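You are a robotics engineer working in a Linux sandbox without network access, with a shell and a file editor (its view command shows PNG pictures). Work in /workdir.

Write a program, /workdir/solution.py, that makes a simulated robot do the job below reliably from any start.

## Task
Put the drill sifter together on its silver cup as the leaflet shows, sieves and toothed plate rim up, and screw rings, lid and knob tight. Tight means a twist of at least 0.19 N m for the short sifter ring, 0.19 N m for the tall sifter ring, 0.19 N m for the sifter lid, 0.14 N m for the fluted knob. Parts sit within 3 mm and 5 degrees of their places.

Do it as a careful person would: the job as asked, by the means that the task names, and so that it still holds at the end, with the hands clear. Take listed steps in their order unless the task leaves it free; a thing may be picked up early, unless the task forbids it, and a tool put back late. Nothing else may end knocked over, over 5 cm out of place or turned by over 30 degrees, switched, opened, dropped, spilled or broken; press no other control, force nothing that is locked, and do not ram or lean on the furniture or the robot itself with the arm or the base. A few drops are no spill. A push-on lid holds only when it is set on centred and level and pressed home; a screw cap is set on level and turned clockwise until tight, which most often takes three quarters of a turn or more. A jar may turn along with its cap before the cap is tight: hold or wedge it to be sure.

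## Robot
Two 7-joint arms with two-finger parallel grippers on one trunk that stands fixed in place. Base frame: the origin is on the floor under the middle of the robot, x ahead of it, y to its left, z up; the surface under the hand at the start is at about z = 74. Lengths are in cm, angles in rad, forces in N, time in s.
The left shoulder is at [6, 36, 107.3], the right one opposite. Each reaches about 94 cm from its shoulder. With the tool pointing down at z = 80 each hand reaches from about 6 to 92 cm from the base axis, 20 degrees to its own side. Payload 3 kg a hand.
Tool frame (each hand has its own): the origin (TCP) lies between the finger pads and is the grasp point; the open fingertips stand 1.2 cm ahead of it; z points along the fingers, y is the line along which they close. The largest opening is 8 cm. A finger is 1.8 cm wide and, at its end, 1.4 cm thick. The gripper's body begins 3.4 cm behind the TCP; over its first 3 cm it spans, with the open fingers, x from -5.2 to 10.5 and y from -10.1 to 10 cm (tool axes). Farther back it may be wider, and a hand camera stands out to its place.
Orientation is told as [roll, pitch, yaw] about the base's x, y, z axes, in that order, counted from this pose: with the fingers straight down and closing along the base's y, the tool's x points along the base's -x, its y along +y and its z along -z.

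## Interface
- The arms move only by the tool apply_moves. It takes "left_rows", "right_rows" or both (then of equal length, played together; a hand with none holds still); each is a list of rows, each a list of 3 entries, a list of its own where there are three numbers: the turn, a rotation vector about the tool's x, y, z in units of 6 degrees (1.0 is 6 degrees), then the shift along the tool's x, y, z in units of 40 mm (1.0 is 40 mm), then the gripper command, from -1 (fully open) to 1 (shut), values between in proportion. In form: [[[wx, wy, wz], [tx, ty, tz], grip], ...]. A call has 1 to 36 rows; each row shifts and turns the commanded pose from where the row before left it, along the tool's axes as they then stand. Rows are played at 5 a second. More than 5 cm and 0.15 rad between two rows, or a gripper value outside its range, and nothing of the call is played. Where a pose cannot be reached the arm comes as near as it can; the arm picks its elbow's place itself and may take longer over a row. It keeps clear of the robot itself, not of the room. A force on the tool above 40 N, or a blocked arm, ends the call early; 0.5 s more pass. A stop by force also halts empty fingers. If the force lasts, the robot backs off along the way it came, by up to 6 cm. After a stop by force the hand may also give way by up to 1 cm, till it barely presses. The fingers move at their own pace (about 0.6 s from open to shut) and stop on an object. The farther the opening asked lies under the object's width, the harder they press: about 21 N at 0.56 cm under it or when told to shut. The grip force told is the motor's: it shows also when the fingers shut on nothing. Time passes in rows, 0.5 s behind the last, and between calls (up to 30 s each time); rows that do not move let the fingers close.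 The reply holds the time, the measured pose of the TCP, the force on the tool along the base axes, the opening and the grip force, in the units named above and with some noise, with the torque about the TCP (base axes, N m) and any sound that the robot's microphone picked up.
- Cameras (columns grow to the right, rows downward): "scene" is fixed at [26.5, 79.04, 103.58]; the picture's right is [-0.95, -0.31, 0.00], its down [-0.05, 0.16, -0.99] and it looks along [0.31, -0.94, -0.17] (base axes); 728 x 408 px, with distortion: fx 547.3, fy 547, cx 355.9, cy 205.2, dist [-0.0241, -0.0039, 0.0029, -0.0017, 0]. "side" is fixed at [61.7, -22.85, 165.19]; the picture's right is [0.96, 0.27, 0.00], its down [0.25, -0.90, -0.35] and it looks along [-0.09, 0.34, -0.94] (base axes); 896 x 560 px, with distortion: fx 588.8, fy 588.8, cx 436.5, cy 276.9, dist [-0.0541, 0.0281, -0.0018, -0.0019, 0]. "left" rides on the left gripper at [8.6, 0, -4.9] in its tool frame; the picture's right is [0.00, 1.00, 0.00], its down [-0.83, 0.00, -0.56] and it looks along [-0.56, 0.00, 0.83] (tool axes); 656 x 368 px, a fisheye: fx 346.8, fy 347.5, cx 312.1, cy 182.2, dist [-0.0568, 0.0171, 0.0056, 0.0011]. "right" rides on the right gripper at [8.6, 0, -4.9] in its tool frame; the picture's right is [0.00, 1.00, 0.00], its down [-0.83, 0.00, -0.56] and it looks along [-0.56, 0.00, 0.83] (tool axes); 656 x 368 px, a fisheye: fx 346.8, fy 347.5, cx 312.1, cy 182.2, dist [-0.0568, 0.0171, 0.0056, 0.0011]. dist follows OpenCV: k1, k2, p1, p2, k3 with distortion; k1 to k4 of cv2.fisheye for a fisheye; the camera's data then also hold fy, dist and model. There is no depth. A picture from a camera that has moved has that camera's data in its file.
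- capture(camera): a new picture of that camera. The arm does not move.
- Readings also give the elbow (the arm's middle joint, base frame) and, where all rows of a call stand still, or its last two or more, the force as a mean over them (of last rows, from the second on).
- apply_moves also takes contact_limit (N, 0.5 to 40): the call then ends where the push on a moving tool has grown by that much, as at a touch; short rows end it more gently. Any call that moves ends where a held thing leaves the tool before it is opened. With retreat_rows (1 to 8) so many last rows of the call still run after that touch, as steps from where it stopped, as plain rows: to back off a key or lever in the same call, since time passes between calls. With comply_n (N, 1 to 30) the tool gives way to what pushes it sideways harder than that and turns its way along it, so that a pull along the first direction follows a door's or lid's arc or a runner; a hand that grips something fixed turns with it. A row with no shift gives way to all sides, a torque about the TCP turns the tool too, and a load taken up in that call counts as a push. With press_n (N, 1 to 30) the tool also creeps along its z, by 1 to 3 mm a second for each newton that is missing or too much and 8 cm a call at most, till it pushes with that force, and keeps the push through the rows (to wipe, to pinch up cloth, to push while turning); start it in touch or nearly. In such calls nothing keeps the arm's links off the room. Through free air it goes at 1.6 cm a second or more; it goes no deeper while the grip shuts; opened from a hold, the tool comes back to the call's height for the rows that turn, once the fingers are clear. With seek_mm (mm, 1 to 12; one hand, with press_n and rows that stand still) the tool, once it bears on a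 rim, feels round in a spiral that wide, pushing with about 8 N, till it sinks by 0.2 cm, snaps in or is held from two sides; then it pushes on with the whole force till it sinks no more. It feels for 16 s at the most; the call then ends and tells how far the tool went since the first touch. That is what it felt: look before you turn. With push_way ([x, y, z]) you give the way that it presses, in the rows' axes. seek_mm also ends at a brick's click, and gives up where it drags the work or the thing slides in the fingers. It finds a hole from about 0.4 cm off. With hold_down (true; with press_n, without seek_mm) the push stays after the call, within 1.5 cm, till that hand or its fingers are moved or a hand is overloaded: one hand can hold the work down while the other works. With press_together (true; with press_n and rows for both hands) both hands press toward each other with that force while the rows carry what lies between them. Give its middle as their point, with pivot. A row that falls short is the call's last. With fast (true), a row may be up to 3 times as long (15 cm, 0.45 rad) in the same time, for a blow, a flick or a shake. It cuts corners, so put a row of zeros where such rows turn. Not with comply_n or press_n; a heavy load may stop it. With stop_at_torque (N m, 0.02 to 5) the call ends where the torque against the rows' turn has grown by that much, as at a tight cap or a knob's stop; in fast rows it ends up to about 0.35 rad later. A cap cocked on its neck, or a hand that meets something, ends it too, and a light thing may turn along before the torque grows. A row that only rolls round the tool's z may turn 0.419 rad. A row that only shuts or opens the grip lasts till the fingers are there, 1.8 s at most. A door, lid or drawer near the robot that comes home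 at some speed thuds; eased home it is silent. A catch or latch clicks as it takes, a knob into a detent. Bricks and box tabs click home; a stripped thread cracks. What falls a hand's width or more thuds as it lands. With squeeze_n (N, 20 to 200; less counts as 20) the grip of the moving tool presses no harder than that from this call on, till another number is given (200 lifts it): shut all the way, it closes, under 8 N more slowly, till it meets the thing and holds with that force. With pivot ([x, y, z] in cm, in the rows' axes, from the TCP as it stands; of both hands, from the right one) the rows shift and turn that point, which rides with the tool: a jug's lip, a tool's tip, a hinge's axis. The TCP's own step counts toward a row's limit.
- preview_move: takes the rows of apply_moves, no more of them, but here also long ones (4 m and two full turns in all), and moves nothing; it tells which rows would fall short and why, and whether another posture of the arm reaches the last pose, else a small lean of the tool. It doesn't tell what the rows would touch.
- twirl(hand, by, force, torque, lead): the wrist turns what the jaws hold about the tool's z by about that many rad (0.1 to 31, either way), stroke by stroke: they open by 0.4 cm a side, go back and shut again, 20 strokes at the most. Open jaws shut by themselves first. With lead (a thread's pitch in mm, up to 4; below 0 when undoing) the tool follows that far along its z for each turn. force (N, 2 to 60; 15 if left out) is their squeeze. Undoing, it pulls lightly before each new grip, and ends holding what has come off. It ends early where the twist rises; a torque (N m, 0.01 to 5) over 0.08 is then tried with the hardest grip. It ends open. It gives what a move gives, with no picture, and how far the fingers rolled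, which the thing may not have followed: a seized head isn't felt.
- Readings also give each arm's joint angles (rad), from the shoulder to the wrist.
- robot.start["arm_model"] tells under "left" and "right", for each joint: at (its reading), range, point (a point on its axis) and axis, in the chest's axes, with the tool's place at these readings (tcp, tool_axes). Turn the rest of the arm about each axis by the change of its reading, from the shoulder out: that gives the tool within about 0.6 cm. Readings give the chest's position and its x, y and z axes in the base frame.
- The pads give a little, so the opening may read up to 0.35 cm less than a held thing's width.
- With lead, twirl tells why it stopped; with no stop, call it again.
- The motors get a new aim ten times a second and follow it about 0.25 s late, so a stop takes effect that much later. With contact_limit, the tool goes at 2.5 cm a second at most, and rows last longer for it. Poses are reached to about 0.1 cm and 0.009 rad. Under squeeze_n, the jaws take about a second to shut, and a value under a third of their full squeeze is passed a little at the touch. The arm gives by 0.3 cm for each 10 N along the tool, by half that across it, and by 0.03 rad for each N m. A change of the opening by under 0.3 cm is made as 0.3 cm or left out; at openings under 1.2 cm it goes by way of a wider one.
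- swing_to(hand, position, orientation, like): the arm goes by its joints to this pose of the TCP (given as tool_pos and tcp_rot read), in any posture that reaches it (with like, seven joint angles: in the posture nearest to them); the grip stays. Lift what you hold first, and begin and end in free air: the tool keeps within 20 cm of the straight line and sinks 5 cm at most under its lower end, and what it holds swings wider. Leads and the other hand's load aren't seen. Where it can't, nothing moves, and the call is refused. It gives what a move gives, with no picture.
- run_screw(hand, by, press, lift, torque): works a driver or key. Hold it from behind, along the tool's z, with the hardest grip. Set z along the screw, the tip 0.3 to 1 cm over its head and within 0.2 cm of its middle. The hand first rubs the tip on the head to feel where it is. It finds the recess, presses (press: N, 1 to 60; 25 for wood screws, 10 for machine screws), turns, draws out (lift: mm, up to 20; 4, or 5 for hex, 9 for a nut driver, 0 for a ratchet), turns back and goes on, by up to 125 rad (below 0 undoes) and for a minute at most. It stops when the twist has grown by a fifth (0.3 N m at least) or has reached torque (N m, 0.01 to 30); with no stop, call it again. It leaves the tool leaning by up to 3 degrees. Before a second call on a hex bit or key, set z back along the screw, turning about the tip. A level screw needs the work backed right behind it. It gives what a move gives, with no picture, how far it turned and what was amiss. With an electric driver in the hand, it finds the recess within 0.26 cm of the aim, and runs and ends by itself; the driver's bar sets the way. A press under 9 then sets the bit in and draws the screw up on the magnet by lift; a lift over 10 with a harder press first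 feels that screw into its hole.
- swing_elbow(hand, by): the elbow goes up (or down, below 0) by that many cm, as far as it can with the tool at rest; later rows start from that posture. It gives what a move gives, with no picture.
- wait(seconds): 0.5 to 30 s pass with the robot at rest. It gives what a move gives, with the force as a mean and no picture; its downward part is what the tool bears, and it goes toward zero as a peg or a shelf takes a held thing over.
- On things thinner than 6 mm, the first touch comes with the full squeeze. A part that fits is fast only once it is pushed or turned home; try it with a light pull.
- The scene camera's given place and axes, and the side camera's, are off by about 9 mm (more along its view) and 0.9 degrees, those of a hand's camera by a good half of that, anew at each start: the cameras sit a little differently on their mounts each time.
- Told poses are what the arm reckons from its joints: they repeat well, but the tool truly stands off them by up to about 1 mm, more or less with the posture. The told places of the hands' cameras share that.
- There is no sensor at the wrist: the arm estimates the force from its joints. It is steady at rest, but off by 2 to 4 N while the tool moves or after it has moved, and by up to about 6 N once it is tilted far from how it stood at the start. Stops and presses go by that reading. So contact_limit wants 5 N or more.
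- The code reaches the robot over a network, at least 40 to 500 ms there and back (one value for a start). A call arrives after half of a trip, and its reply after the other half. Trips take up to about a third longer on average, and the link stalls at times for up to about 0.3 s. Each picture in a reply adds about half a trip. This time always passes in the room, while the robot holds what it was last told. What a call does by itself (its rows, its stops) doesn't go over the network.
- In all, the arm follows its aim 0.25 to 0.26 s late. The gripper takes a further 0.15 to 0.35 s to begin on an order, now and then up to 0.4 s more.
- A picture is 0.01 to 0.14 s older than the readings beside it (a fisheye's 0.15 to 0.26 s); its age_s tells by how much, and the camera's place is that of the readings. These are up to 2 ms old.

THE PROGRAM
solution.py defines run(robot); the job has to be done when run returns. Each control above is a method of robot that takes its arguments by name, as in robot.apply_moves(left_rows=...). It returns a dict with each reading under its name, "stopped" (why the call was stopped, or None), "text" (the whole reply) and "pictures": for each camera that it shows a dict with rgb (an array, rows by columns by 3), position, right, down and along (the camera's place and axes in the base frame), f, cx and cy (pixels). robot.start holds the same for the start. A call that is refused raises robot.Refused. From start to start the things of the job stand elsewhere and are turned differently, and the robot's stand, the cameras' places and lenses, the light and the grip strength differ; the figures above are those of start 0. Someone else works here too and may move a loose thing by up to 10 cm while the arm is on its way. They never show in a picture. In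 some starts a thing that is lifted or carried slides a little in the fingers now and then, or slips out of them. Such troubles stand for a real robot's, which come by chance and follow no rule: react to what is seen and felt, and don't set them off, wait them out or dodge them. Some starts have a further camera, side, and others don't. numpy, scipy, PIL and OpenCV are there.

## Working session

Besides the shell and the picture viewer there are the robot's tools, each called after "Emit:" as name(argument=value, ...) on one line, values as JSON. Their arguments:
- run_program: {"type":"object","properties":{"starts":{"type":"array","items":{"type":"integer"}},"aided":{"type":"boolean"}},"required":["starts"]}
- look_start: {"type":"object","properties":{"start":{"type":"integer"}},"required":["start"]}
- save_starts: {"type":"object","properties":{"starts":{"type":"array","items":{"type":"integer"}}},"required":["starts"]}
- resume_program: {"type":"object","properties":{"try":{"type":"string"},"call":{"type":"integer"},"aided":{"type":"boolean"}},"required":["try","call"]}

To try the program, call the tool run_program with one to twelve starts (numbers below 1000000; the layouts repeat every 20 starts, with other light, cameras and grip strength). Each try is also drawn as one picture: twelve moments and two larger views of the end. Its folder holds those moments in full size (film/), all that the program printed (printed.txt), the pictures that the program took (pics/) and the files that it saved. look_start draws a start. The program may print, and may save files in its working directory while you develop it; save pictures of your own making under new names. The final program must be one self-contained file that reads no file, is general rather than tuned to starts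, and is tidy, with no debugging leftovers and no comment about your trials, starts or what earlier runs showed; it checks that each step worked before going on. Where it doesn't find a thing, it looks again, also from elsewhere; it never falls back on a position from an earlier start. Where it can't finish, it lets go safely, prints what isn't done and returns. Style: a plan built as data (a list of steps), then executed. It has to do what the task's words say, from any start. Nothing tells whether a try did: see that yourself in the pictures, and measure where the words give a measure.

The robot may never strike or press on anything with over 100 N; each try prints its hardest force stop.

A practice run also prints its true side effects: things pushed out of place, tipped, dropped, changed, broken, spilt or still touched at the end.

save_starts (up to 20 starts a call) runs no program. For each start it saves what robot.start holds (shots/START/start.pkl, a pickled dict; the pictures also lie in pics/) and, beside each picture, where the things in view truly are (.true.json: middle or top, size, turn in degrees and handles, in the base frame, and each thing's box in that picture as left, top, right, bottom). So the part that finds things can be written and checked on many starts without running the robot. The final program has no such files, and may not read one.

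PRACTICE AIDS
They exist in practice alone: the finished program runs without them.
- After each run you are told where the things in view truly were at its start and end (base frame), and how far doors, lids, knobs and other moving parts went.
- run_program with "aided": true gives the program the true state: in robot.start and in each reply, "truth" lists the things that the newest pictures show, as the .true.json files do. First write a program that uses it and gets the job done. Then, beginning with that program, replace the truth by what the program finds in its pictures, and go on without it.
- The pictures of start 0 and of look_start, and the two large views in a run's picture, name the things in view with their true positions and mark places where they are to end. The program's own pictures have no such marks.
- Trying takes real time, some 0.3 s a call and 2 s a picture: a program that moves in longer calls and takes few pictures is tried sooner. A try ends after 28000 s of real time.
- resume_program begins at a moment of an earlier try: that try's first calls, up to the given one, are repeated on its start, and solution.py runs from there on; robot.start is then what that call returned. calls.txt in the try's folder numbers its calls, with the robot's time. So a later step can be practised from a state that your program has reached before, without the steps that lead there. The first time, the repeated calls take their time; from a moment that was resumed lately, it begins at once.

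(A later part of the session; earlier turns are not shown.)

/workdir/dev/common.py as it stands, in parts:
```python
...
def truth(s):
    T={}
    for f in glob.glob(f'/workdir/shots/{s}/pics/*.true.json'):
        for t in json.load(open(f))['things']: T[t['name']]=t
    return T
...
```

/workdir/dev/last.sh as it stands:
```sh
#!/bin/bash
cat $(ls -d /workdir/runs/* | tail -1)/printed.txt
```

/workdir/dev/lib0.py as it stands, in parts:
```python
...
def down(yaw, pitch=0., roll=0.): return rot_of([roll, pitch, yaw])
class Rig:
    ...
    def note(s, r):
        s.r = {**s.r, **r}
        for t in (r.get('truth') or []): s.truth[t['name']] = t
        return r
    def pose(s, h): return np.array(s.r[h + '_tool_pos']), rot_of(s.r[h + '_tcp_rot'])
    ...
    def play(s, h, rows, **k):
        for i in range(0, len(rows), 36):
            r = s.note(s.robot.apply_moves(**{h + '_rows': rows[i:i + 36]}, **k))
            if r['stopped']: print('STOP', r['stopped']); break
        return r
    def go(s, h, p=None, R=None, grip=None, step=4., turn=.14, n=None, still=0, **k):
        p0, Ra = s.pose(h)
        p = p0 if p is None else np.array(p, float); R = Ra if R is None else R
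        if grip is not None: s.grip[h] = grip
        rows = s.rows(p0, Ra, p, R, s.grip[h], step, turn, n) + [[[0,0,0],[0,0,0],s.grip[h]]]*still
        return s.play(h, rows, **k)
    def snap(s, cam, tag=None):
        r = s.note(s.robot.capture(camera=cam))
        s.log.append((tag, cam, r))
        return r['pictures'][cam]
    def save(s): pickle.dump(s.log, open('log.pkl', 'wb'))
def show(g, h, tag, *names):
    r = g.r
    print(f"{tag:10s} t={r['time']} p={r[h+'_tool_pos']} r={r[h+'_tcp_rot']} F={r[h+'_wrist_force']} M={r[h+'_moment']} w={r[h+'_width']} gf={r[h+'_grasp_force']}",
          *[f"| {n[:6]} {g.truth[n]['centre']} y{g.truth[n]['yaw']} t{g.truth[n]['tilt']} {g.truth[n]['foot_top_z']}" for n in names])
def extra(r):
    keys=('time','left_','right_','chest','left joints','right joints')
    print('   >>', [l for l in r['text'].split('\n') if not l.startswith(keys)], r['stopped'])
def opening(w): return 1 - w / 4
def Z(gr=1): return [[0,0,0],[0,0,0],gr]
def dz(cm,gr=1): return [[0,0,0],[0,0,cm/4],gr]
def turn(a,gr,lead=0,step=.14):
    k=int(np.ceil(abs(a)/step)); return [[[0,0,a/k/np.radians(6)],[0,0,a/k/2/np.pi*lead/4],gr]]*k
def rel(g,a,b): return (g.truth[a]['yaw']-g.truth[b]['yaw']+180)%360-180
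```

Emit:
resume_program(try="006_start5", call=82, aided=true)

```text
start 5: the program ran to its end; ended at 350 s after 124 calls; force stops 0; side effects: none; picture: runs/007_start5/film.png
truly, at the start (base frame, cm): sifter cup middle [53.9, 5.6, 76.0], turned 112.0 degrees; fine sieve middle [53.3, -3.4, 74.6], turned 117.0 degrees; coarse sieve middle [45.0, -16.4, 74.6], turned 63.0 degrees; toothed plate middle [58.4, 19.6, 74.6], turned -140.0 degrees; short sifter ring middle [39.5, -4.8, 75.5], turned 74.0 degrees; tall sifter ring middle [44.0, 17.9, 76.0], turned -143.0 degrees; sifter lid middle [52.5, -24.3, 75.4], turned 173.0 degrees; fluted knob middle [39.5, 2.7, 75.0], turned -51.0 degrees; leaflet middle [76.3, 8.0, 87.3], turned -88.0 degrees; teal t-shirt middle [52.6, -61.0, 76.4], its own corners (two of the hem, then the upper outer ends) [[51.9, -58.0, 74.1], [50.7, -60.2, 74.1], [54.9, -65.9, 74.1], [44.6, -59.4, 74.7]], the middle of its top edge [58.7, -60.9, 75.0], 23% lying open
truly, at the end (base frame, cm): sifter cup middle [53.9, 5.6, 76.0], turned 36.0 degrees; fine sieve middle [53.9, 5.6, 78.2], turned 40.0 degrees; coarse sieve middle [45.0, -16.4, 74.6], turned 63.0 degrees; toothed plate middle [58.4, 19.6, 74.6], turned -140.0 degrees; short sifter ring middle [53.9, 5.6, 79.0], turned -4.0 degrees; tall sifter ring middle [44.0, 17.9, 76.0], turned -143.0 degrees; sifter lid middle [52.5, -24.3, 75.4], turned 173.0 degrees; fluted knob middle [39.5, 2.7, 75.0], turned -51.0 degrees; leaflet middle [76.3, 8.0, 87.3], turned -88.0 degrees
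start      t=161.5 p=[53.95, 5.57, 79.31] r=[0.005, 0.005, 1.99] F=[-1.1, 0.0, 0.9] M=[0.03, -0.11, -0.06] w=6.6 gf=0.1 | short  [53.9, 5.7, 79.0] y8.0 t0 [77.4, 80.5] | sifter [53.9, 5.7, 76.0] y45.0 t0 [74.0, 78.1]
air M [-0.18, -0.04, -0.21, -0.18, -0.17, -0.17, -0.11, -0.04] -0.138 F -1.0 rel [-37.0, -37.0, -37.0, -37.0, -37.0, -37.0, -37.0, -37.0] z 79.34 79.33
air M [-0.1, -0.18, -0.21, -0.3, -0.15, 0.0, 0.03, -0.09] -0.125 F -1.0 rel [-37.0, -37.0, -37.0, -37.0, -37.0, -37.0, -37.0, -37.0] z 79.27 79.34
air M [-0.21, -0.16, -0.13, -0.28, -0.02, -0.03, -0.13, -0.04] -0.125 F -0.8 rel [-37.0, -37.0, -37.0, -37.0, -37.0, -37.0, -37.0, -37.0] z 79.33 79.36
press 0.6 M [-0.11, 0.02, 0.12, 0.07, -0.15, -0.09, -0.15, 0.07] -0.027 F 8.1 rel [-38.0, -38.0, -37.0, -37.0, -37.0, -37.0, -37.0, -37.0] z 79.25 79.17
   un [74.0, 78.1] [53.96, 5.61, 79.24] -0.05 -38.0
press 0.6 M [-0.02, 0.1, 0.02, -0.03, 0.02, -0.09, 0.22, -0.02] 0.025 F 9.9 rel [-37.0, -38.0, -38.0, -38.0, -37.0, -37.0, -38.0, -38.0] z 79.31 79.31
   un [74.0, 78.2] [53.88, 5.56, 79.33] -0.09 -38.0
press 1.0 M [-0.13, -0.2, -0.08, -0.13, -0.08, -0.07, -0.02, -0.08] -0.099 F 10.3 rel [-38.0, -37.0, -37.0, -37.0, -37.0, -38.0, -38.0, -38.0] z 78.94 78.88
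   un [74.4, 78.5] [53.92, 5.56, 79.26] -0.23 -37.0
press 1.0 M [0.08, 0.24, 0.12, 0.11, 0.03, -0.11, -0.01, 0.07] 0.066 F 17.1 rel [-38.0, -38.0, -38.0, -38.0, -38.0, -38.0, -38.0, -37.0] z 79.27 79.29
   un [74.0, 78.2] [53.98, 5.56, 79.34] -0.05 -37.0
press 1.4 M [-0.01, 0.07, -0.12, 0.02, 0.0, 0.03, 0.02, 0.04] 0.006 F 23.8 rel [-38.0, -38.0, -38.0, -38.0, -38.0, -38.0, -38.0, -38.0] z 79.3 79.27
   un [74.0, 78.2] [53.97, 5.57, 79.36] -0.14 -38.0
press 1.4 M [-0.17, 0.02, 0.04, -0.17, 0.01, -0.1, 0.0, -0.07] -0.055 F 23.5 rel [-37.0, -38.0, -38.0, -38.0, -38.0, -38.0, -38.0, -38.0] z 79.31 79.34
   un [74.0, 78.1] [53.94, 5.57, 79.34] -0.25 -38.0
press 1.7 M [0.27, 0.0, 0.08, 0.09, -0.12, 0.04, 0.04, 0.01] 0.051 F 29.7 rel [-38.0, -39.0, -39.0, -39.0, -39.0, -39.0, -39.0, -40.0] z 79.31 79.32
   un [74.0, 78.1] [54.0, 5.61, 79.36] -0.19 -39.0
press 1.7 M [0.12, 0.15, 0.26, 0.27, 0.15, 0.12, 0.21, 0.21] 0.186 F 29.7 rel [-39.0, -40.0, -40.0, -40.0, -39.0, -39.0, -39.0, -39.0] z 79.3 79.32
   un [74.0, 78.1] [53.94, 5.6, 79.33] -0.04 -40.0
```

```bash
cd /workdir; grep -n . runs/006_start5/calls.txt | sed -n '60,75p'; cat > dev/e3.py <<'E'
def run(robot):
    g = Rig(robot); h='right'
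    cup='sifter cup'; n='short sifter ring'
    op=opening(6.6)
    show(g,h,'start',n,cup)
    p,R=g.pose(h)
    g.grip[h]=op
    g.go(h,[p[0],p[1],79.0],down(0.8),still=1)
    g.go(h,grip=1,still=1); show(g,h,'grip',n,cup)
    g.go(h,[50,5,95],down(0.8),still=2); show(g,h,'up',n,cup)
    k=np.array(g.truth[cup]['centre'])+[0,0,-.5]
    RL=down(-np.pi/2,-np.pi/2)
    r=g.note(robot.swing_to(hand='left',position=(k+[0,10,2]).tolist(),orientation=[0,-np.pi/2+.02,-np.pi/2])); show(g,'left','swing'); extra(r)
    r=g.go('left',k+[0,6,0],RL,still=1); show(g,'left','near'); extra(r)
    r=g.go('left',k,RL,still=1,step=1); show(g,'left','at'); extra(r)
    g.snap('scene'); g.snap('right'); g.snap('left');g.snap('side')
    r=g.go('left',grip=1,still=2); show(g,'left','grip',n,cup); extra(r)
    g.save()
E
cat dev/lib0.py dev/e3.py > solution.py
```

```text
60:60 112.7 s apply_moves
61:61 115.7 s apply_moves
62:62 117.4 s apply_moves
63:63 118.6 s apply_moves
64:64 121.2 s apply_moves
65:65 123.7 s apply_moves
66:66 126.3 s apply_moves
67:67 127.5 s apply_moves
68:68 130.7 s apply_moves
69:69 132.4 s apply_moves
70:70 133.6 s apply_moves
71:71 136.1 s apply_moves
72:72 138.7 s apply_moves
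73:73 141.3 s apply_moves
74:74 142.5 s apply_moves
75:75 145.5 s apply_moves
```

Emit:
resume_program(try="006_start5", call=61, aided=true)

```text
start 5: the program ran to its end; ended at 132 s after 11 calls; force stops 0; side effects: sifter cup is still touched; sifter low is still touched; picture: runs/008_start5/film.png
truly, at the start (base frame, cm): sifter cup middle [53.9, 5.6, 76.0], turned 112.0 degrees; fine sieve middle [53.3, -3.4, 74.6], turned 117.0 degrees; coarse sieve middle [45.0, -16.4, 74.6], turned 63.0 degrees; toothed plate middle [58.4, 19.6, 74.6], turned -140.0 degrees; short sifter ring middle [39.5, -4.8, 75.5], turned 74.0 degrees; tall sifter ring middle [44.0, 17.9, 76.0], turned -143.0 degrees; sifter lid middle [52.5, -24.3, 75.4], turned 173.0 degrees; fluted knob middle [39.5, 2.7, 75.0], turned -51.0 degrees; leaflet middle [76.3, 8.0, 87.3], turned -88.0 degrees; teal t-shirt middle [52.6, -61.0, 76.4], its own corners (two of the hem, then the upper outer ends) [[51.9, -58.0, 74.1], [50.7, -60.2, 74.1], [54.9, -65.9, 74.1], [44.6, -59.4, 74.7]], the middle of its top edge [58.7, -60.9, 75.0], 23% lying open
truly, at the end (base frame, cm): sifter cup middle [49.9, 4.9, 91.9], turned 95.0 degrees; fine sieve middle [49.9, 4.9, 94.0], turned 100.0 degrees; coarse sieve middle [45.0, -16.4, 74.6], turned 63.0 degrees; toothed plate middle [58.4, 19.6, 74.6], turned -140.0 degrees; short sifter ring middle [49.8, 4.9, 94.9], turned -153.0 degrees; tall sifter ring middle [44.0, 17.9, 76.0], turned -143.0 degrees; sifter lid middle [52.5, -24.3, 75.4], turned 173.0 degrees; fluted knob middle [39.5, 2.7, 75.0], turned -51.0 degrees; leaflet middle [76.3, 8.0, 87.3], turned -88.0 degrees
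start      t=115.7 p=[53.92, 5.53, 79.85] r=[-0.003, 0.007, 1.993] F=[0.1, -0.1, -1.4] M=[0.27, 0.11, -0.1] w=6.57 gf=0.1 | short  [53.9, 5.5, 79.0] y-153.0 t0 [77.5, 80.6] | sifter [53.9, 5.5, 76.0] y95.0 t0 [74.0, 78.1]
grip       t=120.2 p=[53.97, 5.6, 79.16] r=[0.007, 0.0, 0.801] F=[-0.4, -0.7, -1.4] M=[0.26, -0.06, -0.13] w=5.59 gf=22.0 | short  [53.8, 5.5, 79.0] y-153.0 t0 [77.5, 80.6] | sifter [53.8, 5.5, 76.0] y95.0 t0 [74.0, 78.1]
up         t=122.2 p=[49.92, 4.99, 94.9] r=[-0.002, -0.002, 0.803] F=[-0.2, -0.7, -2.8] M=[0.14, -0.01, -0.21] w=5.59 gf=21.6 | short  [49.8, 4.9, 94.8] y-153.0 t1 [93.2, 96.4] | sifter [49.8, 4.9, 91.8] y95.0 t1 [89.7, 93.9]
swing      t=126.5 p=[49.84, 14.86, 93.29] r=[-0.089, -1.551, -1.485] F=[-1.7, 1.0, 1.7] M=[0.22, 0.21, 0.21] w=8.0 gf=0.0
   >> [] None
near       t=127.6 p=[49.73, 10.93, 91.33] r=[1.155, -1.571, -2.722] F=[-0.2, 0.0, 0.5] M=[0.11, 0.33, 0.16] w=8.0 gf=0.0
   >> [] None
at         t=129.9 p=[49.86, 4.97, 91.24] r=[1.262, -1.571, -2.833] F=[-2.0, 1.7, 1.6] M=[0.18, 0.34, 0.31] w=8.0 gf=0.1
   >> [] None
grip       t=132.1 p=[49.81, 4.96, 91.24] r=[0.946, -1.57, -2.516] F=[-2.1, 0.2, 1.3] M=[0.22, 0.32, 0.26] w=5.54 gf=21.9 | short  [49.8, 4.9, 94.9] y-153.0 t1 [93.3, 96.4] | sifter [49.9, 4.9, 91.9] y95.0 t1 [89.8, 93.9]
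   >> [] None
```

```bash
cd /workdir; python3 -c "
import pickle,cv2,numpy as np
L=pickle.load(open('runs/008_start5/log.pkl','rb'))
ims=[r['pictures'][c]['rgb'] for t,c,r in L]
a=cv2.resize(ims[0][:320,150:600],None,fx=2,fy=2,interpolation=cv2.INTER_CUBIC)
b=np.vstack([cv2.resize(ims[1],(570,320)),cv2.resize(ims[2],(570,320))])
cv2.imwrite('view/b.png',np.hstack([a,b])[...,::-1])
"; tail -2 runs/008_start5/calls.txt
cat > dev/e3.py <<'E'
def run(robot):
    g = Rig(robot); h='right'; g.grip={'left':1,'right':1}
    cup='sifter cup'; n='short sifter ring'
    def rep(tag,r):
        print(tag,'yaw',g.r['right_tcp_rot'][2],'ML',g.r['left_moment'][2],'MR',g.r['right_moment'][2],'FL',g.r['left_wrist_force'],'rel',rel(g,n,cup),g.truth[n]['yaw'],g.truth[cup]['yaw'],g.truth[cup]['foot_top_z'][0],g.truth[n]['foot_top_z'][0])
        if r['stopped'] or 'sound' in r['text']: extra(r)
    r=g.play(h,turn(np.radians(60),1,step=.1)); rep('',r)
    r=g.play(h,turn(np.radians(60),1,step=.1)); rep('',r)
    for j in range(36):
        r=g.play(h,turn(np.radians(2),1)+[Z()]*2); rep(j,r)
E
cat dev/lib0.py dev/e3.py > solution.py
```

```text
71 130.4 s capture
72 132.1 s apply_moves
```

View /workdir/view/b.png

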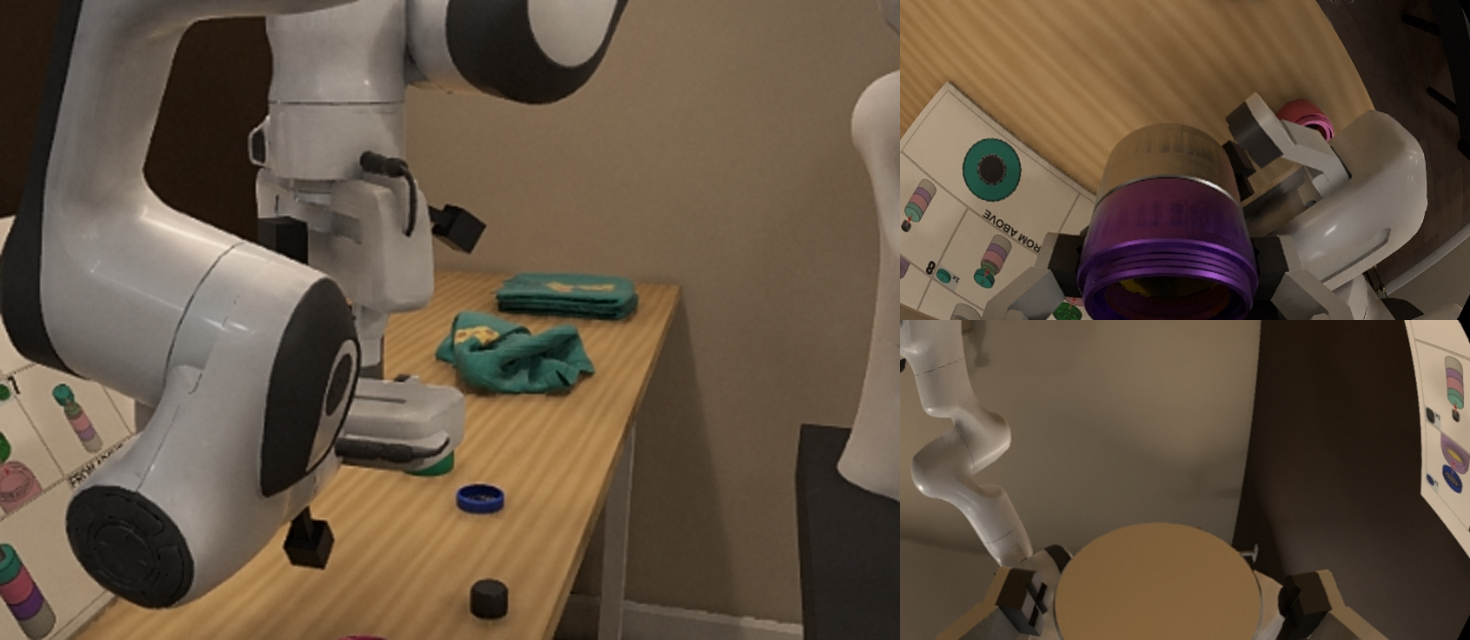

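Emit:
resume_program(try="008_start5", call=72, aided=true)

```text
start 5: the program ran to its end; ended at 180 s after 38 calls; force stops 0; side effects: sifter cup is still touched; sifter low is still touched; picture: runs/009_start5/film.png
truly, at the start (base frame, cm): sifter cup middle [53.9, 5.6, 76.0], turned 112.0 degrees; fine sieve middle [53.3, -3.4, 74.6], turned 117.0 degrees; coarse sieve middle [45.0, -16.4, 74.6], turned 63.0 degrees; toothed plate middle [58.4, 19.6, 74.6], turned -140.0 degrees; short sifter ring middle [39.5, -4.8, 75.5], turned 74.0 degrees; tall sifter ring middle [44.0, 17.9, 76.0], turned -143.0 degrees; sifter lid middle [52.5, -24.3, 75.4], turned 173.0 degrees; fluted knob middle [39.5, 2.7, 75.0], turned -51.0 degrees; leaflet middle [76.3, 8.0, 87.3], turned -88.0 degrees; teal t-shirt middle [52.6, -61.0, 76.4], its own corners (two of the hem, then the upper outer ends) [[51.9, -58.0, 74.1], [50.7, -60.2, 74.1], [54.9, -65.9, 74.1], [44.6, -59.4, 74.7]], the middle of its top edge [58.7, -60.9, 75.0], 23% lying open
truly, at the end (base frame, cm): sifter cup middle [49.9, 5.1, 91.9], turned 90.0 degrees; fine sieve middle [49.9, 5.1, 94.0], turned 95.0 degrees; coarse sieve middle [45.0, -16.4, 74.6], turned 63.0 degrees; toothed plate middle [58.4, 19.6, 74.6], turned -140.0 degrees; short sifter ring middle [49.9, 5.1, 94.8], turned 51.0 degrees; tall sifter ring middle [44.0, 17.9, 76.0], turned -143.0 degrees; sifter lid middle [52.5, -24.3, 75.4], turned 173.0 degrees; fluted knob middle [39.5, 2.7, 75.0], turned -51.0 degrees; leaflet middle [76.3, 8.0, 87.3], turned -88.0 degrees
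79.0 95.0 89.8 93.2
5 yaw -1.499 ML 0.03 MR 0.06 FL [-0.1, 2.0, 0.5] rel -18.0 77.0 95.0 89.8 93.2
6 yaw -1.529 ML 0.01 MR 0.06 FL [-0.2, 1.1, 1.2] rel -20.0 75.0 95.0 89.8 93.2
7 yaw -1.567 ML -0.22 MR 0.13 FL [1.2, 1.2, 1.6] rel -22.0 73.0 95.0 89.8 93.2
8 yaw -1.595 ML -0.17 MR 0.18 FL [0.5, 1.1, 1.5] rel -24.0 71.0 95.0 89.8 93.2
9 yaw -1.632 ML -0.08 MR 0.17 FL [-0.4, 1.8, 1.3] rel -26.0 69.0 95.0 89.8 93.2
10 yaw -1.665 ML -0.16 MR 0.19 FL [-0.2, 1.8, 0.7] rel -28.0 67.0 95.0 89.8 93.2
11 yaw -1.7 ML -0.15 MR 0.12 FL [-0.9, 1.0, 1.4] rel -30.0 65.0 95.0 89.8 93.2
12 yaw -1.733 ML -0.32 MR 0.16 FL [-0.2, 2.0, 1.3] rel -31.0 64.0 95.0 89.8 93.2
13 yaw -1.769 ML -0.31 MR 0.23 FL [0.2, 0.8, 0.8] rel -34.0 61.0 95.0 89.8 93.2
14 yaw -1.803 ML -0.24 MR 0.34 FL [-0.4, 0.5, 0.9] rel -35.0 60.0 95.0 89.8 93.2
15 yaw -1.834 ML -0.16 MR 0.14 FL [-1.5, 1.4, 1.4] rel -37.0 58.0 95.0 89.8 93.2
16 yaw -1.876 ML -0.18 MR 0.18 FL [-1.3, 1.7, 1.4] rel -40.0 55.0 95.0 89.8 93.2
17 yaw -1.901 ML -0.5 MR 0.36 FL [-0.4, 0.8, 1.4] rel -39.0 54.0 93.0 89.8 93.2
18 yaw -1.937 ML -0.4 MR 0.33 FL [-0.7, 0.2, 1.7] rel -39.0 52.0 91.0 89.8 93.2
19 yaw -1.974 ML -0.46 MR 0.37 FL [0.0, 0.5, 0.5] rel -40.0 50.0 90.0 89.8 93.2
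20 yaw -2.016 ML 0.0 MR -0.06 FL [1.8, 0.5, 2.1] rel -39.0 51.0 90.0 89.8 93.2
21 yaw -2.055 ML -0.06 MR -0.05 FL [1.4, 1.9, 1.2] rel -39.0 51.0 90.0 89.8 93.2
22 yaw -2.058 ML -0.24 MR 0.05 FL [1.8, 1.0, 0.0] rel -39.0 51.0 90.0 89.8 93.2
23 yaw -2.058 ML -0.25 MR 0.05 FL [1.0, 1.4, 0.5] rel -39.0 51.0 90.0 89.8 93.2
24 yaw -2.058 ML -0.25 MR 0.06 FL [1.2, 1.5, 0.5] rel -39.0 51.0 90.0 89.8 93.2
25 yaw -2.058 ML -0.18 MR -0.02 FL [1.1, 1.4, 0.5] rel -39.0 51.0 90.0 89.8 93.2
26 yaw -2.058 ML -0.17 MR -0.03 FL [1.1, 1.3, 0.5] rel -39.0 51.0 90.0 89.8 93.2
27 yaw -2.058 ML -0.24 MR 0.05 FL [1.2, 1.5, 0.5] rel -39.0 51.0 90.0 89.8 93.2
28 yaw -2.058 ML -0.23 MR 0.04 FL [1.1, 1.4, 0.5] rel -39.0 51.0 90.0 89.8 93.2
29 yaw -2.058 ML -0.19 MR 0.0 FL [1.1, 1.4, 0.5] rel -39.0 51.0 90.0 89.8 93.2
30 yaw -2.058 ML -0.18 MR -0.01 FL [1.2, 1.4, 0.5] rel -39.0 51.0 90.0 89.8 93.2
31 yaw -2.058 ML -0.23 MR 0.03 FL [1.2, 1.4, 0.6] rel -39.0 51.0 90.0 89.8 93.2
32 yaw -2.058 ML -0.2 MR 0.0 FL [1.1, 1.3, 0.5] rel -39.0 51.0 90.0 89.8 93.2
33 yaw -2.059 ML -0.22 MR 0.03 FL [1.1, 1.5, 0.5] rel -39.0 51.0 90.0 89.8 93.2
34 yaw -2.059 ML -0.22 MR 0.02 FL [1.2, 1.4, 0.5] rel -39.0 51.0 90.0 89.8 93.2
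35 yaw -2.059 ML -0.23 MR 0.02 FL [1.2, 1.4, 0.5] rel -39.0 51.0 90.0 89.8 93.2
```

```bash
cd /workdir; dev/last.sh | head -9; dev/last.sh | grep '>>' | head -3
```

```text
 yaw -0.237 ML -0.08 MR 0.19 FL [-0.7, 3.9, 1.9] rel 55.0 149.0 94.0 89.8 93.3
 yaw -1.29 ML 0.09 MR -0.13 FL [-0.6, 3.7, 0.7] rel -7.0 89.0 96.0 89.8 93.3
0 yaw -1.323 ML 0.15 MR -0.07 FL [-0.5, 2.2, 0.8] rel -9.0 87.0 96.0 89.8 93.2
1 yaw -1.359 ML 0.2 MR 0.03 FL [-0.5, 2.1, 2.0] rel -11.0 85.0 96.0 89.8 93.2
2 yaw -1.389 ML 0.2 MR -0.03 FL [-0.4, 1.3, 1.1] rel -13.0 83.0 96.0 89.8 93.2
3 yaw -1.424 ML -0.06 MR -0.02 FL [1.1, 1.6, 1.2] rel -15.0 81.0 96.0 89.8 93.2
4 yaw -1.459 ML 0.08 MR 0.02 FL [-0.8, 2.5, 1.0] rel -16.0 79.0 95.0 89.8 93.2
5 yaw -1.499 ML 0.03 MR 0.06 FL [-0.1, 2.0, 0.5] rel -18.0 77.0 95.0 89.8 93.2
6 yaw -1.529 ML 0.01 MR 0.06 FL [-0.2, 1.1, 1.2] rel -20.0 75.0 95.0 89.8 93.2
```

```bash
cd /workdir; cat > dev/e3.py <<'E'
def run(robot):
    g = Rig(robot); h='right'; g.grip={'left':1,'right':1}
    cup='sifter cup'; n='short sifter ring'; op=opening(6.6)
    def rep(tag,r):
        print(tag,g.r['right_tcp_rot'][2],'ML',g.r['left_moment'][2],'MR',g.r['right_moment'][2],'rel',rel(g,n,cup),g.truth[n]['yaw'],g.truth[cup]['yaw'],'S' if r['stopped'] else '')
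        if 'sound' in r['text']: extra(r)
    r=g.play(h,[Z(op)]+turn(-.6,op,step=.3)+[Z(op),Z(1)]); rep('',r)
    r=g.play(h,turn(np.radians(110),1,step=.1)); rep('',r)
    for j in range(16):
        r=g.play(h,turn(np.radians(4),1)+[Z()]*2); rep(j,r)
        if j%2: 
            r=g.play(h,[Z(op),Z(op)]); rep('   open',r)
            r=g.play(h,[Z(1)])
E
cat dev/lib0.py dev/e3.py > solution.py
```

```text
(no output)
```

Emit:
resume_program(try="008_start5", call=72, aided=true)

```text
start 5: the program ran to its end; ended at 183 s after 34 calls; force stops 0; side effects: sifter cup is still touched; sifter low is still touched; picture: runs/010_start5/film.png
truly, at the start (base frame, cm): sifter cup middle [53.9, 5.6, 76.0], turned 112.0 degrees; fine sieve middle [53.3, -3.4, 74.6], turned 117.0 degrees; coarse sieve middle [45.0, -16.4, 74.6], turned 63.0 degrees; toothed plate middle [58.4, 19.6, 74.6], turned -140.0 degrees; short sifter ring middle [39.5, -4.8, 75.5], turned 74.0 degrees; tall sifter ring middle [44.0, 17.9, 76.0], turned -143.0 degrees; sifter lid middle [52.5, -24.3, 75.4], turned 173.0 degrees; fluted knob middle [39.5, 2.7, 75.0], turned -51.0 degrees; leaflet middle [76.3, 8.0, 87.3], turned -88.0 degrees; teal t-shirt middle [52.6, -61.0, 76.4], its own corners (two of the hem, then the upper outer ends) [[51.9, -58.0, 74.1], [50.7, -60.2, 74.1], [54.9, -65.9, 74.1], [44.6, -59.4, 74.7]], the middle of its top edge [58.7, -60.9, 75.0], 23% lying open
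truly, at the end (base frame, cm): sifter cup middle [49.9, 5.0, 91.8], turned 90.0 degrees; fine sieve middle [49.9, 5.0, 94.0], turned 95.0 degrees; coarse sieve middle [45.0, -16.4, 74.6], turned 63.0 degrees; toothed plate middle [58.4, 19.6, 74.6], turned -140.0 degrees; short sifter ring middle [49.9, 5.0, 94.7], turned 51.0 degrees; tall sifter ring middle [44.0, 17.9, 76.0], turned -143.0 degrees; sifter lid middle [52.5, -24.3, 75.4], turned 173.0 degrees; fluted knob middle [39.5, 2.7, 75.0], turned -51.0 degrees; leaflet middle [76.3, 8.0, 87.3], turned -88.0 degrees
 1.405 ML 0.22 MR -0.17 rel 112.0 -153.0 95.0 
 -0.517 ML 0.2 MR -0.02 rel 1.0 97.0 96.0 
0 -0.588 ML 0.21 MR -0.07 rel -3.0 93.0 96.0 
1 -0.654 ML 0.18 MR -0.12 rel -7.0 89.0 96.0 
   open -0.654 ML 0.33 MR -0.13 rel -7.0 89.0 96.0 
2 -0.724 ML 0.16 MR -0.2 rel -10.0 86.0 96.0 
3 -0.792 ML 0.11 MR -0.16 rel -14.0 82.0 96.0 
   open -0.792 ML 0.26 MR -0.24 rel -14.0 82.0 96.0 
4 -0.866 ML 0.12 MR -0.11 rel -18.0 78.0 96.0 
5 -0.93 ML 0.03 MR -0.04 rel -22.0 74.0 96.0 
   open -0.937 ML 0.23 MR -0.22 rel -22.0 74.0 96.0 
6 -0.998 ML 0.04 MR -0.01 rel -25.0 71.0 96.0 
7 -1.066 ML -0.03 MR 0.03 rel -29.0 67.0 96.0 
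   open -1.075 ML 0.15 MR -0.25 rel -29.0 67.0 96.0 
8 -1.133 ML -0.17 MR 0.1 rel -31.0 64.0 95.0 
9 -1.203 ML -0.19 MR 0.21 rel -35.0 60.0 95.0 
   open -1.211 ML 0.08 MR -0.1 rel -35.0 61.0 96.0 
10 -1.27 ML -0.23 MR 0.22 rel -38.0 57.0 95.0 
11 -1.339 ML -0.34 MR 0.62 rel -39.0 54.0 93.0 
   open -1.356 ML 0.23 MR 0.04 rel -40.0 54.0 94.0 
12 -1.408 ML -0.31 MR 0.46 rel -40.0 51.0 91.0 
13 -1.473 ML -0.47 MR 0.64 rel -40.0 49.0 89.0 
   open -1.499 ML 0.06 MR -0.13 rel -39.0 51.0 90.0 
14 -1.541 ML -0.39 MR 0.43 rel -40.0 49.0 89.0 
15 -1.626 ML -0.02 MR 0.08 rel -40.0 50.0 90.0 
   open -1.635 ML 0.04 MR -0.09 rel -39.0 51.0 90.0
```

```bash
cd /workdir; cat > dev/e3.py <<'E'
def run(robot):
    g = Rig(robot); h='right'
    cup='sifter cup'; n='short sifter ring'
    op=opening(6.6)
    g.play(h,[dz(.6,op),Z(op)])
    for d in (.6,1.7):
        for T in (.1,.15,.2,.25,.3,.4,.5):
            out=[]
            for k in range(3):
                g.play(h,[Z(1)]+[dz(d/3)]*3+[Z()]); 
                y0=g.r['right_tcp_rot'][2]; m0=g.r['right_moment'][2]
                r=g.play(h,turn(.3,1,step=.02),stop_at_torque=T)
                dy=y0-g.r['right_tcp_rot'][2]; m1=g.r['right_moment'][2]; F=g.r['right_wrist_force'][2]
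                g.play(h,[dz(-d/3)]*3+[Z(op)]); m2=g.r['right_moment'][2]
                out.append((round(dy,2),round(m1-m0,2),round(m1-m2,2),F,rel(g,n,cup)))
                g.play(h,turn(-dy,op,step=.4)+[Z(op)]);
            print(d,T,out)
E
sed -i "s/if r\['stopped'\]: print('STOP', r\['stopped'\]); break/if r['stopped']: break/" dev/lib0.py; cat dev/lib0.py dev/e3.py > solution.py
```

```text
(no output)
```

Emit:
resume_program(try="006_start5", call=68, aided=true)

```text
start 5: the program ran to its end; ended at 503 s after 169 calls; force stops 0; side effects: none; picture: runs/011_start5/film.png
truly, at the start (base frame, cm): sifter cup middle [53.9, 5.6, 76.0], turned 112.0 degrees; fine sieve middle [53.3, -3.4, 74.6], turned 117.0 degrees; coarse sieve middle [45.0, -16.4, 74.6], turned 63.0 degrees; toothed plate middle [58.4, 19.6, 74.6], turned -140.0 degrees; short sifter ring middle [39.5, -4.8, 75.5], turned 74.0 degrees; tall sifter ring middle [44.0, 17.9, 76.0], turned -143.0 degrees; sifter lid middle [52.5, -24.3, 75.4], turned 173.0 degrees; fluted knob middle [39.5, 2.7, 75.0], turned -51.0 degrees; leaflet middle [76.3, 8.0, 87.3], turned -88.0 degrees; teal t-shirt middle [52.6, -61.0, 76.4], its own corners (two of the hem, then the upper outer ends) [[51.9, -58.0, 74.1], [50.7, -60.2, 74.1], [54.9, -65.9, 74.1], [44.6, -59.4, 74.7]], the middle of its top edge [58.7, -60.9, 75.0], 23% lying open
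truly, at the end (base frame, cm): sifter cup middle [54.7, 6.1, 76.0], turned 20.0 degrees; fine sieve middle [54.8, 6.1, 78.2], turned 23.0 degrees; coarse sieve middle [45.0, -16.4, 74.6], turned 63.0 degrees; toothed plate middle [58.4, 19.6, 74.6], turned -140.0 degrees; short sifter ring middle [54.7, 6.1, 79.0], turned 0.0 degrees; tall sifter ring middle [44.0, 17.9, 76.0], turned -143.0 degrees; sifter lid middle [52.5, -24.3, 75.4], turned 173.0 degrees; fluted knob middle [39.5, 2.7, 75.0], turned -51.0 degrees; leaflet middle [76.3, 8.0, 87.3], turned -88.0 degrees
0.6 0.1 [(0.03, 0.02, 0.07, -0.3, -19.0), (0.01, 0.06, 0.18, -1.1, -19.0), (0.01, 0.04, 0.04, -1.0, -19.0)]
0.6 0.15 [(0.22, 0.02, 0.09, -0.4, -20.0), (0.08, 0.06, 0.07, -0.2, -19.0), (0.3, 0.14, 0.18, 0.2, -19.0)]
0.6 0.2 [(0.3, -0.09, 0.01, -2.1, -19.0), (0.3, -0.19, 0.09, -0.6, -19.0), (0.3, -0.13, 0.07, -1.2, -19.0)]
0.6 0.25 [(0.3, -0.03, 0.12, 0.2, -19.0), (0.31, -0.03, 0.04, -1.7, -19.0), (0.3, -0.02, 0.07, -1.1, -19.0)]
0.6 0.3 [(0.3, 0.15, 0.17, -0.9, -19.0), (0.3, -0.3, 0.04, -1.2, -19.0), (0.3, 0.13, 0.17, -1.5, -19.0)]
0.6 0.4 [(0.3, 0.18, 0.09, -1.7, -19.0), (0.3, -0.09, 0.2, -0.5, -19.0), (0.3, -0.08, 0.08, -0.2, -19.0)]
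0.6 0.5 [(0.3, 0.09, 0.13, -1.6, -19.0), (0.3, -0.17, 0.09, -1.5, -19.0), (0.3, -0.07, 0.12, -1.7, -19.0)]
1.7 0.1 [(0.05, -0.03, 0.06, 2.4, -19.0), (0.3, -0.1, 0.14, -2.1, -20.0), (0.3, -0.12, -0.05, -0.7, -20.0)]
1.7 0.15 [(0.3, -0.13, 0.06, -2.2, -20.0), (0.3, -0.08, 0.18, 0.1, -20.0), (0.3, 0.05, 0.13, 0.1, -20.0)]
1.7 0.2 [(0.3, -0.35, 0.03, -2.1, -20.0), (0.3, -0.02, 0.29, -1.3, -20.0), (0.16, 0.16, 0.18, 0.0, -20.0)]
1.7 0.25 [(0.29, 0.08, 0.24, -0.6, -20.0), (0.29, 0.05, -0.04, -1.5, -20.0), (0.29, -0.17, 0.04, -1.7, -20.0)]
1.7 0.3 [(0.3, -0.02, 0.14, -1.0, -20.0), (0.3, 0.18, 0.05, -0.4, -20.0), (0.3, -0.08, -0.01, -2.0, -20.0)]
1.7 0.4 [(0.3, 0.05, 0.11, -1.7, -20.0), (0.3, -0.06, 0.2, -0.8, -20.0), (0.3, -0.21, 0.16, -0.6, -20.0)]
1.7 0.5 [(0.3, -0.09, 0.09, -1.2, -20.0), (0.3, -0.14, 0.21, -1.7, -20.0), (0.3, 0.08, 0.06, -0.6, -20.0)]
```

```bash
cd /workdir; cat > dev/e3.py <<'E'
def run(robot):
    g = Rig(robot); h='right'
    cup='sifter cup'; n='short sifter ring'
    op=opening(6.6)
    def s(tag):
        r=g.r; print(tag,r['time'],r['right_tool_pos'],r['right_tcp_rot'][2],r['right_wrist_force'],r['right_moment'][2],r['right_width'],rel(g,n,cup),g.truth[cup]['yaw'],g.truth[cup]['foot_top_z'][0],r['stopped'])
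    g.play(h,[dz(.8,op),Z(op)]); s('down')
    g.play(h,[Z(1)]+[dz(.2)]*3+[Z()]); s('grip+press')
    g.play(h,turn(.1,1,step=.02)); s('turn')
    g.play(h,turn(.1,1,step=.02),stop_at_torque=.5); s('turn sat')
    g.play(h,[Z()]*2); s('still')
    for k in range(2):
        g.play(h,turn(.3,1,step=.05),press_n=15); s('turn press')
    for T in (.1,.15,.2,.25,.3,.4):
        g.play(h,[Z()]*3,press_n=28); s('press')
        g.play(h,turn(.2,1,step=.02),press_n=28,stop_at_torque=T); s(f'turn press {T}')
        g.play(h,turn(-.01,1,step=.02)); s('back')
    g.play(h,[Z(op)]); s('open')
E
cat dev/lib0.py dev/e3.py > solution.py
```

```text
(no output)
```

Emit:
resume_program(try="006_start5", call=68, aided=true)

```text
start 5: the program ran to its end; ended at 169 s after 26 calls; force stops 1, the hardest at 40 N; side effects: sifter low is still touched; picture: runs/012_start5/film.png
truly, at the start (base frame, cm): sifter cup middle [53.9, 5.6, 76.0], turned 112.0 degrees; fine sieve middle [53.3, -3.4, 74.6], turned 117.0 degrees; coarse sieve middle [45.0, -16.4, 74.6], turned 63.0 degrees; toothed plate middle [58.4, 19.6, 74.6], turned -140.0 degrees; short sifter ring middle [39.5, -4.8, 75.5], turned 74.0 degrees; tall sifter ring middle [44.0, 17.9, 76.0], turned -143.0 degrees; sifter lid middle [52.5, -24.3, 75.4], turned 173.0 degrees; fluted knob middle [39.5, 2.7, 75.0], turned -51.0 degrees; leaflet middle [76.3, 8.0, 87.3], turned -88.0 degrees; teal t-shirt middle [52.6, -61.0, 76.4], its own corners (two of the hem, then the upper outer ends) [[51.9, -58.0, 74.1], [50.7, -60.2, 74.1], [54.9, -65.9, 74.1], [44.6, -59.4, 74.7]], the middle of its top edge [58.7, -60.9, 75.0], 23% lying open
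truly, at the end (base frame, cm): sifter cup middle [56.2, 6.9, 76.1], turned -19.0 degrees; fine sieve middle [56.3, 6.9, 78.2], turned -13.0 degrees; coarse sieve middle [45.0, -16.4, 74.6], turned 63.0 degrees; toothed plate middle [58.4, 19.6, 74.6], turned -140.0 degrees; short sifter ring middle [56.2, 6.9, 79.0], turned -45.0 degrees; tall sifter ring middle [44.0, 17.9, 76.0], turned -143.0 degrees; sifter lid middle [52.5, -24.3, 75.4], turned 173.0 degrees; fluted knob middle [39.5, 2.7, 75.0], turned -51.0 degrees; leaflet middle [76.3, 8.0, 87.3], turned -88.0 degrees

turn press 141.6 [54.19, 5.74, 79.06] 1.205 [0.7, 0.6, 14.5] -0.01 5.59 -26.0 6.0 74.0 None
press 142.8 [54.24, 5.7, 78.4] 1.196 [-1.0, -4.8, 24.5] -0.04 5.59 -26.0 6.0 74.0 None
turn press 0.1 143.9 [54.16, 5.75, 77.84] 1.162 [0.2, 0.0, -1.3] -0.06 5.59 -26.0 6.0 74.1 stopped in row 3 (right hand): the torque grew by the amount asked; the commanded pose is now the measured one
back 144.7 [54.22, 5.76, 77.95] 1.178 [-0.3, -0.7, -1.1] -0.13 5.59 -26.0 7.0 74.2 None
press 146.1 [54.38, 5.92, 77.68] 1.176 [0.8, -1.3, -1.4] -0.15 5.58 -26.0 7.0 74.0 stopped in row 3 (right hand): the force on the tool passed its limit at 40 N (the readings are from after the stop); the commanded pose is now the measured one
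turn press 0.15 147.5 [54.63, 6.08, 77.65] 1.122 [-2.1, -0.7, 0.1] -0.15 5.58 -26.0 4.0 74.0 stopped in row 4 (right hand): the torque grew by the amount asked; the commanded pose is now the measured one
back 148.3 [54.63, 6.09, 77.65] 1.131 [-1.2, 0.6, -0.7] -0.1 5.58 -26.0 5.0 74.0 None
press 149.5 [54.77, 6.22, 77.64] 1.129 [-8.7, -6.5, 26.7] -0.13 5.59 -26.0 5.0 74.0 None
turn press 0.2 151.6 [54.93, 6.4, 77.61] 1.058 [-0.4, -0.2, 0.8] -0.08 5.59 -26.0 1.0 74.0 stopped in row 6 (right hand): the torque grew by the amount asked; the commanded pose is now the measured one
back 152.3 [54.92, 6.41, 77.61] 1.067 [-0.9, 0.6, 0.7] -0.06 5.59 -26.0 1.0 74.0 None
press 153.5 [55.1, 6.56, 77.61] 1.066 [-8.3, -5.6, 27.7] -0.13 5.59 -26.0 1.0 74.0 None
turn press 0.25 157.3 [55.43, 6.88, 77.59] 0.88 [1.9, 2.4, 26.1] -0.25 5.61 -26.0 -9.0 74.0 None
back 158.1 [55.42, 6.88, 77.6] 0.88 [2.6, 2.0, 27.3] -0.33 5.61 -26.0 -9.0 74.0 None
press 159.5 [55.42, 6.88, 77.6] 0.879 [-1.3, 0.8, 28.7] -0.3 5.59 -26.0 -9.0 74.0 None
turn press 0.3 160.7 [55.41, 6.89, 77.6] 0.848 [-1.6, -0.5, 1.6] -0.19 5.59 -26.0 -11.0 74.0 stopped in row 3 (right hand): the torque grew by the amount asked; the commanded pose is now the measured one
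back 161.5 [55.51, 6.93, 77.6] 0.857 [-0.7, -0.8, 0.0] -0.21 5.59 -27.0 -10.0 74.0 None
press 162.7 [55.75, 7.12, 77.59] 0.857 [-4.0, -4.1, 25.2] -0.28 5.61 -27.0 -10.0 74.0 None
turn press 0.4 166.6 [56.09, 7.3, 77.58] 0.686 [-0.1, -0.4, 0.9] -0.13 5.59 -27.0 -19.0 74.0 stopped in row 10 (right hand): the torque grew by the amount asked; the commanded pose is now the measured one
back 167.4 [56.1, 7.32, 77.58] 0.695 [0.2, 0.0, 1.5] -0.15 5.59 -27.0 -19.0 74.0 None
open 168.6 [56.09, 7.32, 77.54] 0.696 [0.2, -0.3, -1.4] -0.19 6.6 -26.0 -19.0 74.0 None
```

```bash
cd /workdir; dev/last.sh | head -8
```

```text
down 131.7 [53.96, 5.58, 79.11] 1.995 [0.4, 0.0, -0.7] -0.06 6.58 -19.0 44.0 74.0 None
grip+press 133.7 [53.98, 5.62, 79.1] 1.995 [-3.1, -3.9, 11.3] -0.07 5.59 -19.0 44.0 74.0 None
turn 135.3 [54.09, 5.62, 79.1] 1.897 [0.1, -0.7, 10.0] 0.09 5.59 -19.0 38.0 74.0 None
turn sat 137.0 [54.08, 5.6, 79.09] 1.801 [-1.8, -1.8, 12.1] 0.07 5.59 -19.0 33.0 74.0 None
still 138.0 [54.08, 5.6, 79.09] 1.8 [-1.5, -1.7, 12.2] 0.07 5.59 -19.0 33.0 74.0 None
turn press 139.8 [54.08, 5.65, 79.08] 1.499 [-1.9, -3.8, 14.7] 0.14 5.59 -24.0 21.0 74.0 None
turn press 141.6 [54.19, 5.74, 79.06] 1.205 [0.7, 0.6, 14.5] -0.01 5.59 -26.0 6.0 74.0 None
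press 142.8 [54.24, 5.7, 78.4] 1.196 [-1.0, -4.8, 24.5] -0.04 5.59 -26.0 6.0 74.0 None
```

```bash
cd /workdir; cat > dev/e3.py <<'E'
def run(robot):
    g = Rig(robot); h='right'
    cup='sifter cup'; n='short sifter ring'
    op=opening(6.6)
    g.play(h,[dz(.6,op),Z(op)])
    def press(d): g.play(h,[Z(1)]); g.play(h,[dz(d/2)]*2+[Z()])
    def free(d): g.play(h,[Z(op)]*3); g.play(h,[dz(-d,op),Z(op)])
    for d in (.6,.9,1.2):
        for step in (.04,.1,.2,.4):
            press(d); out=[]
            for k in range(4):
                g.play(h,turn(.79,1,step=step)); out.append((rel(g,n,cup),g.r['right_wrist_force'][2],g.r['right_moment'][2]))
            z=g.r['right_tool_pos'][2]
            g.play(h,[dz(-d/2)]*2+[Z()]); m=g.r['right_moment'][2]
            g.play(h,[dz(.65)]*2+[Z()]); g.play(h,turn(-.79,1,step=.4)); r1=rel(g,n,cup)
            g.play(h,[dz(-.65)]*2+[Z()]); 
            g.play(h,[Z(op)]+turn(-.79*3,op,step=.4)+[Z(op)]);
            print(d,step,out,z,m,'back',r1)
            if r1>10:
                press(.6); g.play(h,turn(np.radians(r1-5),1,step=.1)); g.play(h,[dz(-.3)]*2+[Z()]); g.play(h,[Z(op)]+turn(-np.radians(r1-5),op,step=.4)+[Z(op)]);
E
cat dev/lib0.py dev/e3.py > solution.py
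```

```text
(no output)
```

Emit:
resume_program(try="006_start5", call=68, aided=true)

```text
start 5: the program ran to its end; ended at 362 s after 133 calls; force stops 0; side effects: none; picture: runs/013_start5/film.png
truly, at the start (base frame, cm): sifter cup middle [53.9, 5.6, 76.0], turned 112.0 degrees; fine sieve middle [53.3, -3.4, 74.6], turned 117.0 degrees; coarse sieve middle [45.0, -16.4, 74.6], turned 63.0 degrees; toothed plate middle [58.4, 19.6, 74.6], turned -140.0 degrees; short sifter ring middle [39.5, -4.8, 75.5], turned 74.0 degrees; tall sifter ring middle [44.0, 17.9, 76.0], turned -143.0 degrees; sifter lid middle [52.5, -24.3, 75.4], turned 173.0 degrees; fluted knob middle [39.5, 2.7, 75.0], turned -51.0 degrees; leaflet middle [76.3, 8.0, 87.3], turned -88.0 degrees; teal t-shirt middle [52.6, -61.0, 76.4], its own corners (two of the hem, then the upper outer ends) [[51.9, -58.0, 74.1], [50.7, -60.2, 74.1], [54.9, -65.9, 74.1], [44.6, -59.4, 74.7]], the middle of its top edge [58.7, -60.9, 75.0], 23% lying open
truly, at the end (base frame, cm): sifter cup middle [53.8, 5.6, 76.0], turned -136.0 degrees; fine sieve middle [53.8, 5.6, 78.2], turned -129.0 degrees; coarse sieve middle [45.0, -16.4, 74.6], turned 63.0 degrees; toothed plate middle [58.4, 19.6, 74.6], turned -140.0 degrees; short sifter ring middle [53.8, 5.6, 79.0], turned -168.0 degrees; tall sifter ring middle [44.0, 17.9, 76.0], turned -143.0 degrees; sifter lid middle [52.5, -24.3, 75.4], turned 173.0 degrees; fluted knob middle [39.5, 2.7, 75.0], turned -51.0 degrees; leaflet middle [76.3, 8.0, 87.3], turned -88.0 degrees
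0.6 0.04 [(-25.0, 10.4, 0.09), (-25.0, 9.6, 0.07), (-25.0, 9.4, -0.05), (-27.0, 11.4, -0.05)] 79.28 -0.11 back -24.0
0.6 0.1 [(-26.0, 11.3, 0.1), (-27.0, 8.3, -0.12), (-26.0, 7.7, -0.08), (-26.0, 10.3, -0.04)] 79.33 -0.08 back -26.0
0.6 0.2 [(-26.0, 9.4, -0.01), (-26.0, 10.5, -0.06), (-26.0, 8.6, -0.07), (-26.0, 9.8, -0.12)] 79.34 -0.19 back -25.0
0.6 0.4 [(-25.0, 9.6, -0.07), (-25.0, 9.8, -0.22), (-25.0, 8.8, -0.08), (-25.0, 12.7, -0.02)] 79.28 -0.08 back -25.0
0.9 0.04 [(-26.0, 13.7, -0.06), (-26.0, 13.9, 0.11), (-27.0, 14.9, 0.12), (-28.0, 14.1, -0.09)] 79.24 -0.21 back -27.0
0.9 0.1 [(-32.0, 15.8, -0.01), (-32.0, 14.4, 0.09), (-32.0, 14.4, 0.04), (-32.0, 15.1, 0.08)] 79.33 -0.02 back -32.0
0.9 0.2 [(-32.0, 12.2, -0.11), (-32.0, 11.3, -0.08), (-32.0, 14.0, 0.14), (-33.0, 13.5, -0.01)] 79.24 -0.02 back -32.0
0.9 0.4 [(-33.0, 15.8, -0.15), (-32.0, 15.2, -0.29), (-33.0, 14.6, -0.03), (-33.0, 15.2, -0.12)] 79.28 -0.24 back -32.0
1.2 0.04 [(-33.0, 18.2, 0.03), (-32.0, 17.5, 0.16), (-32.0, 17.1, -0.04), (-32.0, 20.6, -0.1)] 79.2 -0.39 back -32.0
1.2 0.1 [(-32.0, 16.6, 0.21), (-32.0, 15.6, 0.13), (-32.0, 16.9, 0.02), (-32.0, 17.1, 0.1)] 79.16 -0.12 back -32.0
1.2 0.2 [(-32.0, 20.9, -0.04), (-32.0, 19.1, -0.02), (-33.0, 19.8, 0.24), (-32.0, 20.1, 0.12)] 79.32 0.01 back -32.0
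1.2 0.4 [(-33.0, 17.3, 0.18), (-32.0, 15.8, 0.02), (-32.0, 17.1, 0.09), (-32.0, 16.6, -0.09)] 79.12 -0.23 back -32.0
```

```bash
cd /workdir; cat > dev/e3.py <<'E'
def run(robot):
    g = Rig(robot); h='right'
    cup='sifter cup'; n='short sifter ring'
    op=opening(6.6)
    def s(tag):
        r=g.r; print(tag,r['right_tool_pos'],r['right_tcp_rot'][2],r['right_wrist_force'],r['right_moment'][2],r['right_width'],rel(g,n,cup),g.truth[cup]['yaw'],r['stopped'])
    g.play(h,[dz(-1.25,op),Z(op)]); s('up')
    g.play(h,[Z(1)]); s('grip')
    for d in (.5,.5,.4,.3):
        g.play(h,[dz(d/2)]*2+[Z()]); s('press')
        for k in range(2):
            g.play(h,turn(.45,1,step=.08)); s('   turn')
    g.play(h,[dz(-.5)]*3+[Z()]); s('unpress')
E
cat dev/lib0.py dev/e3.py > solution.py
```

```text
(no output)
```

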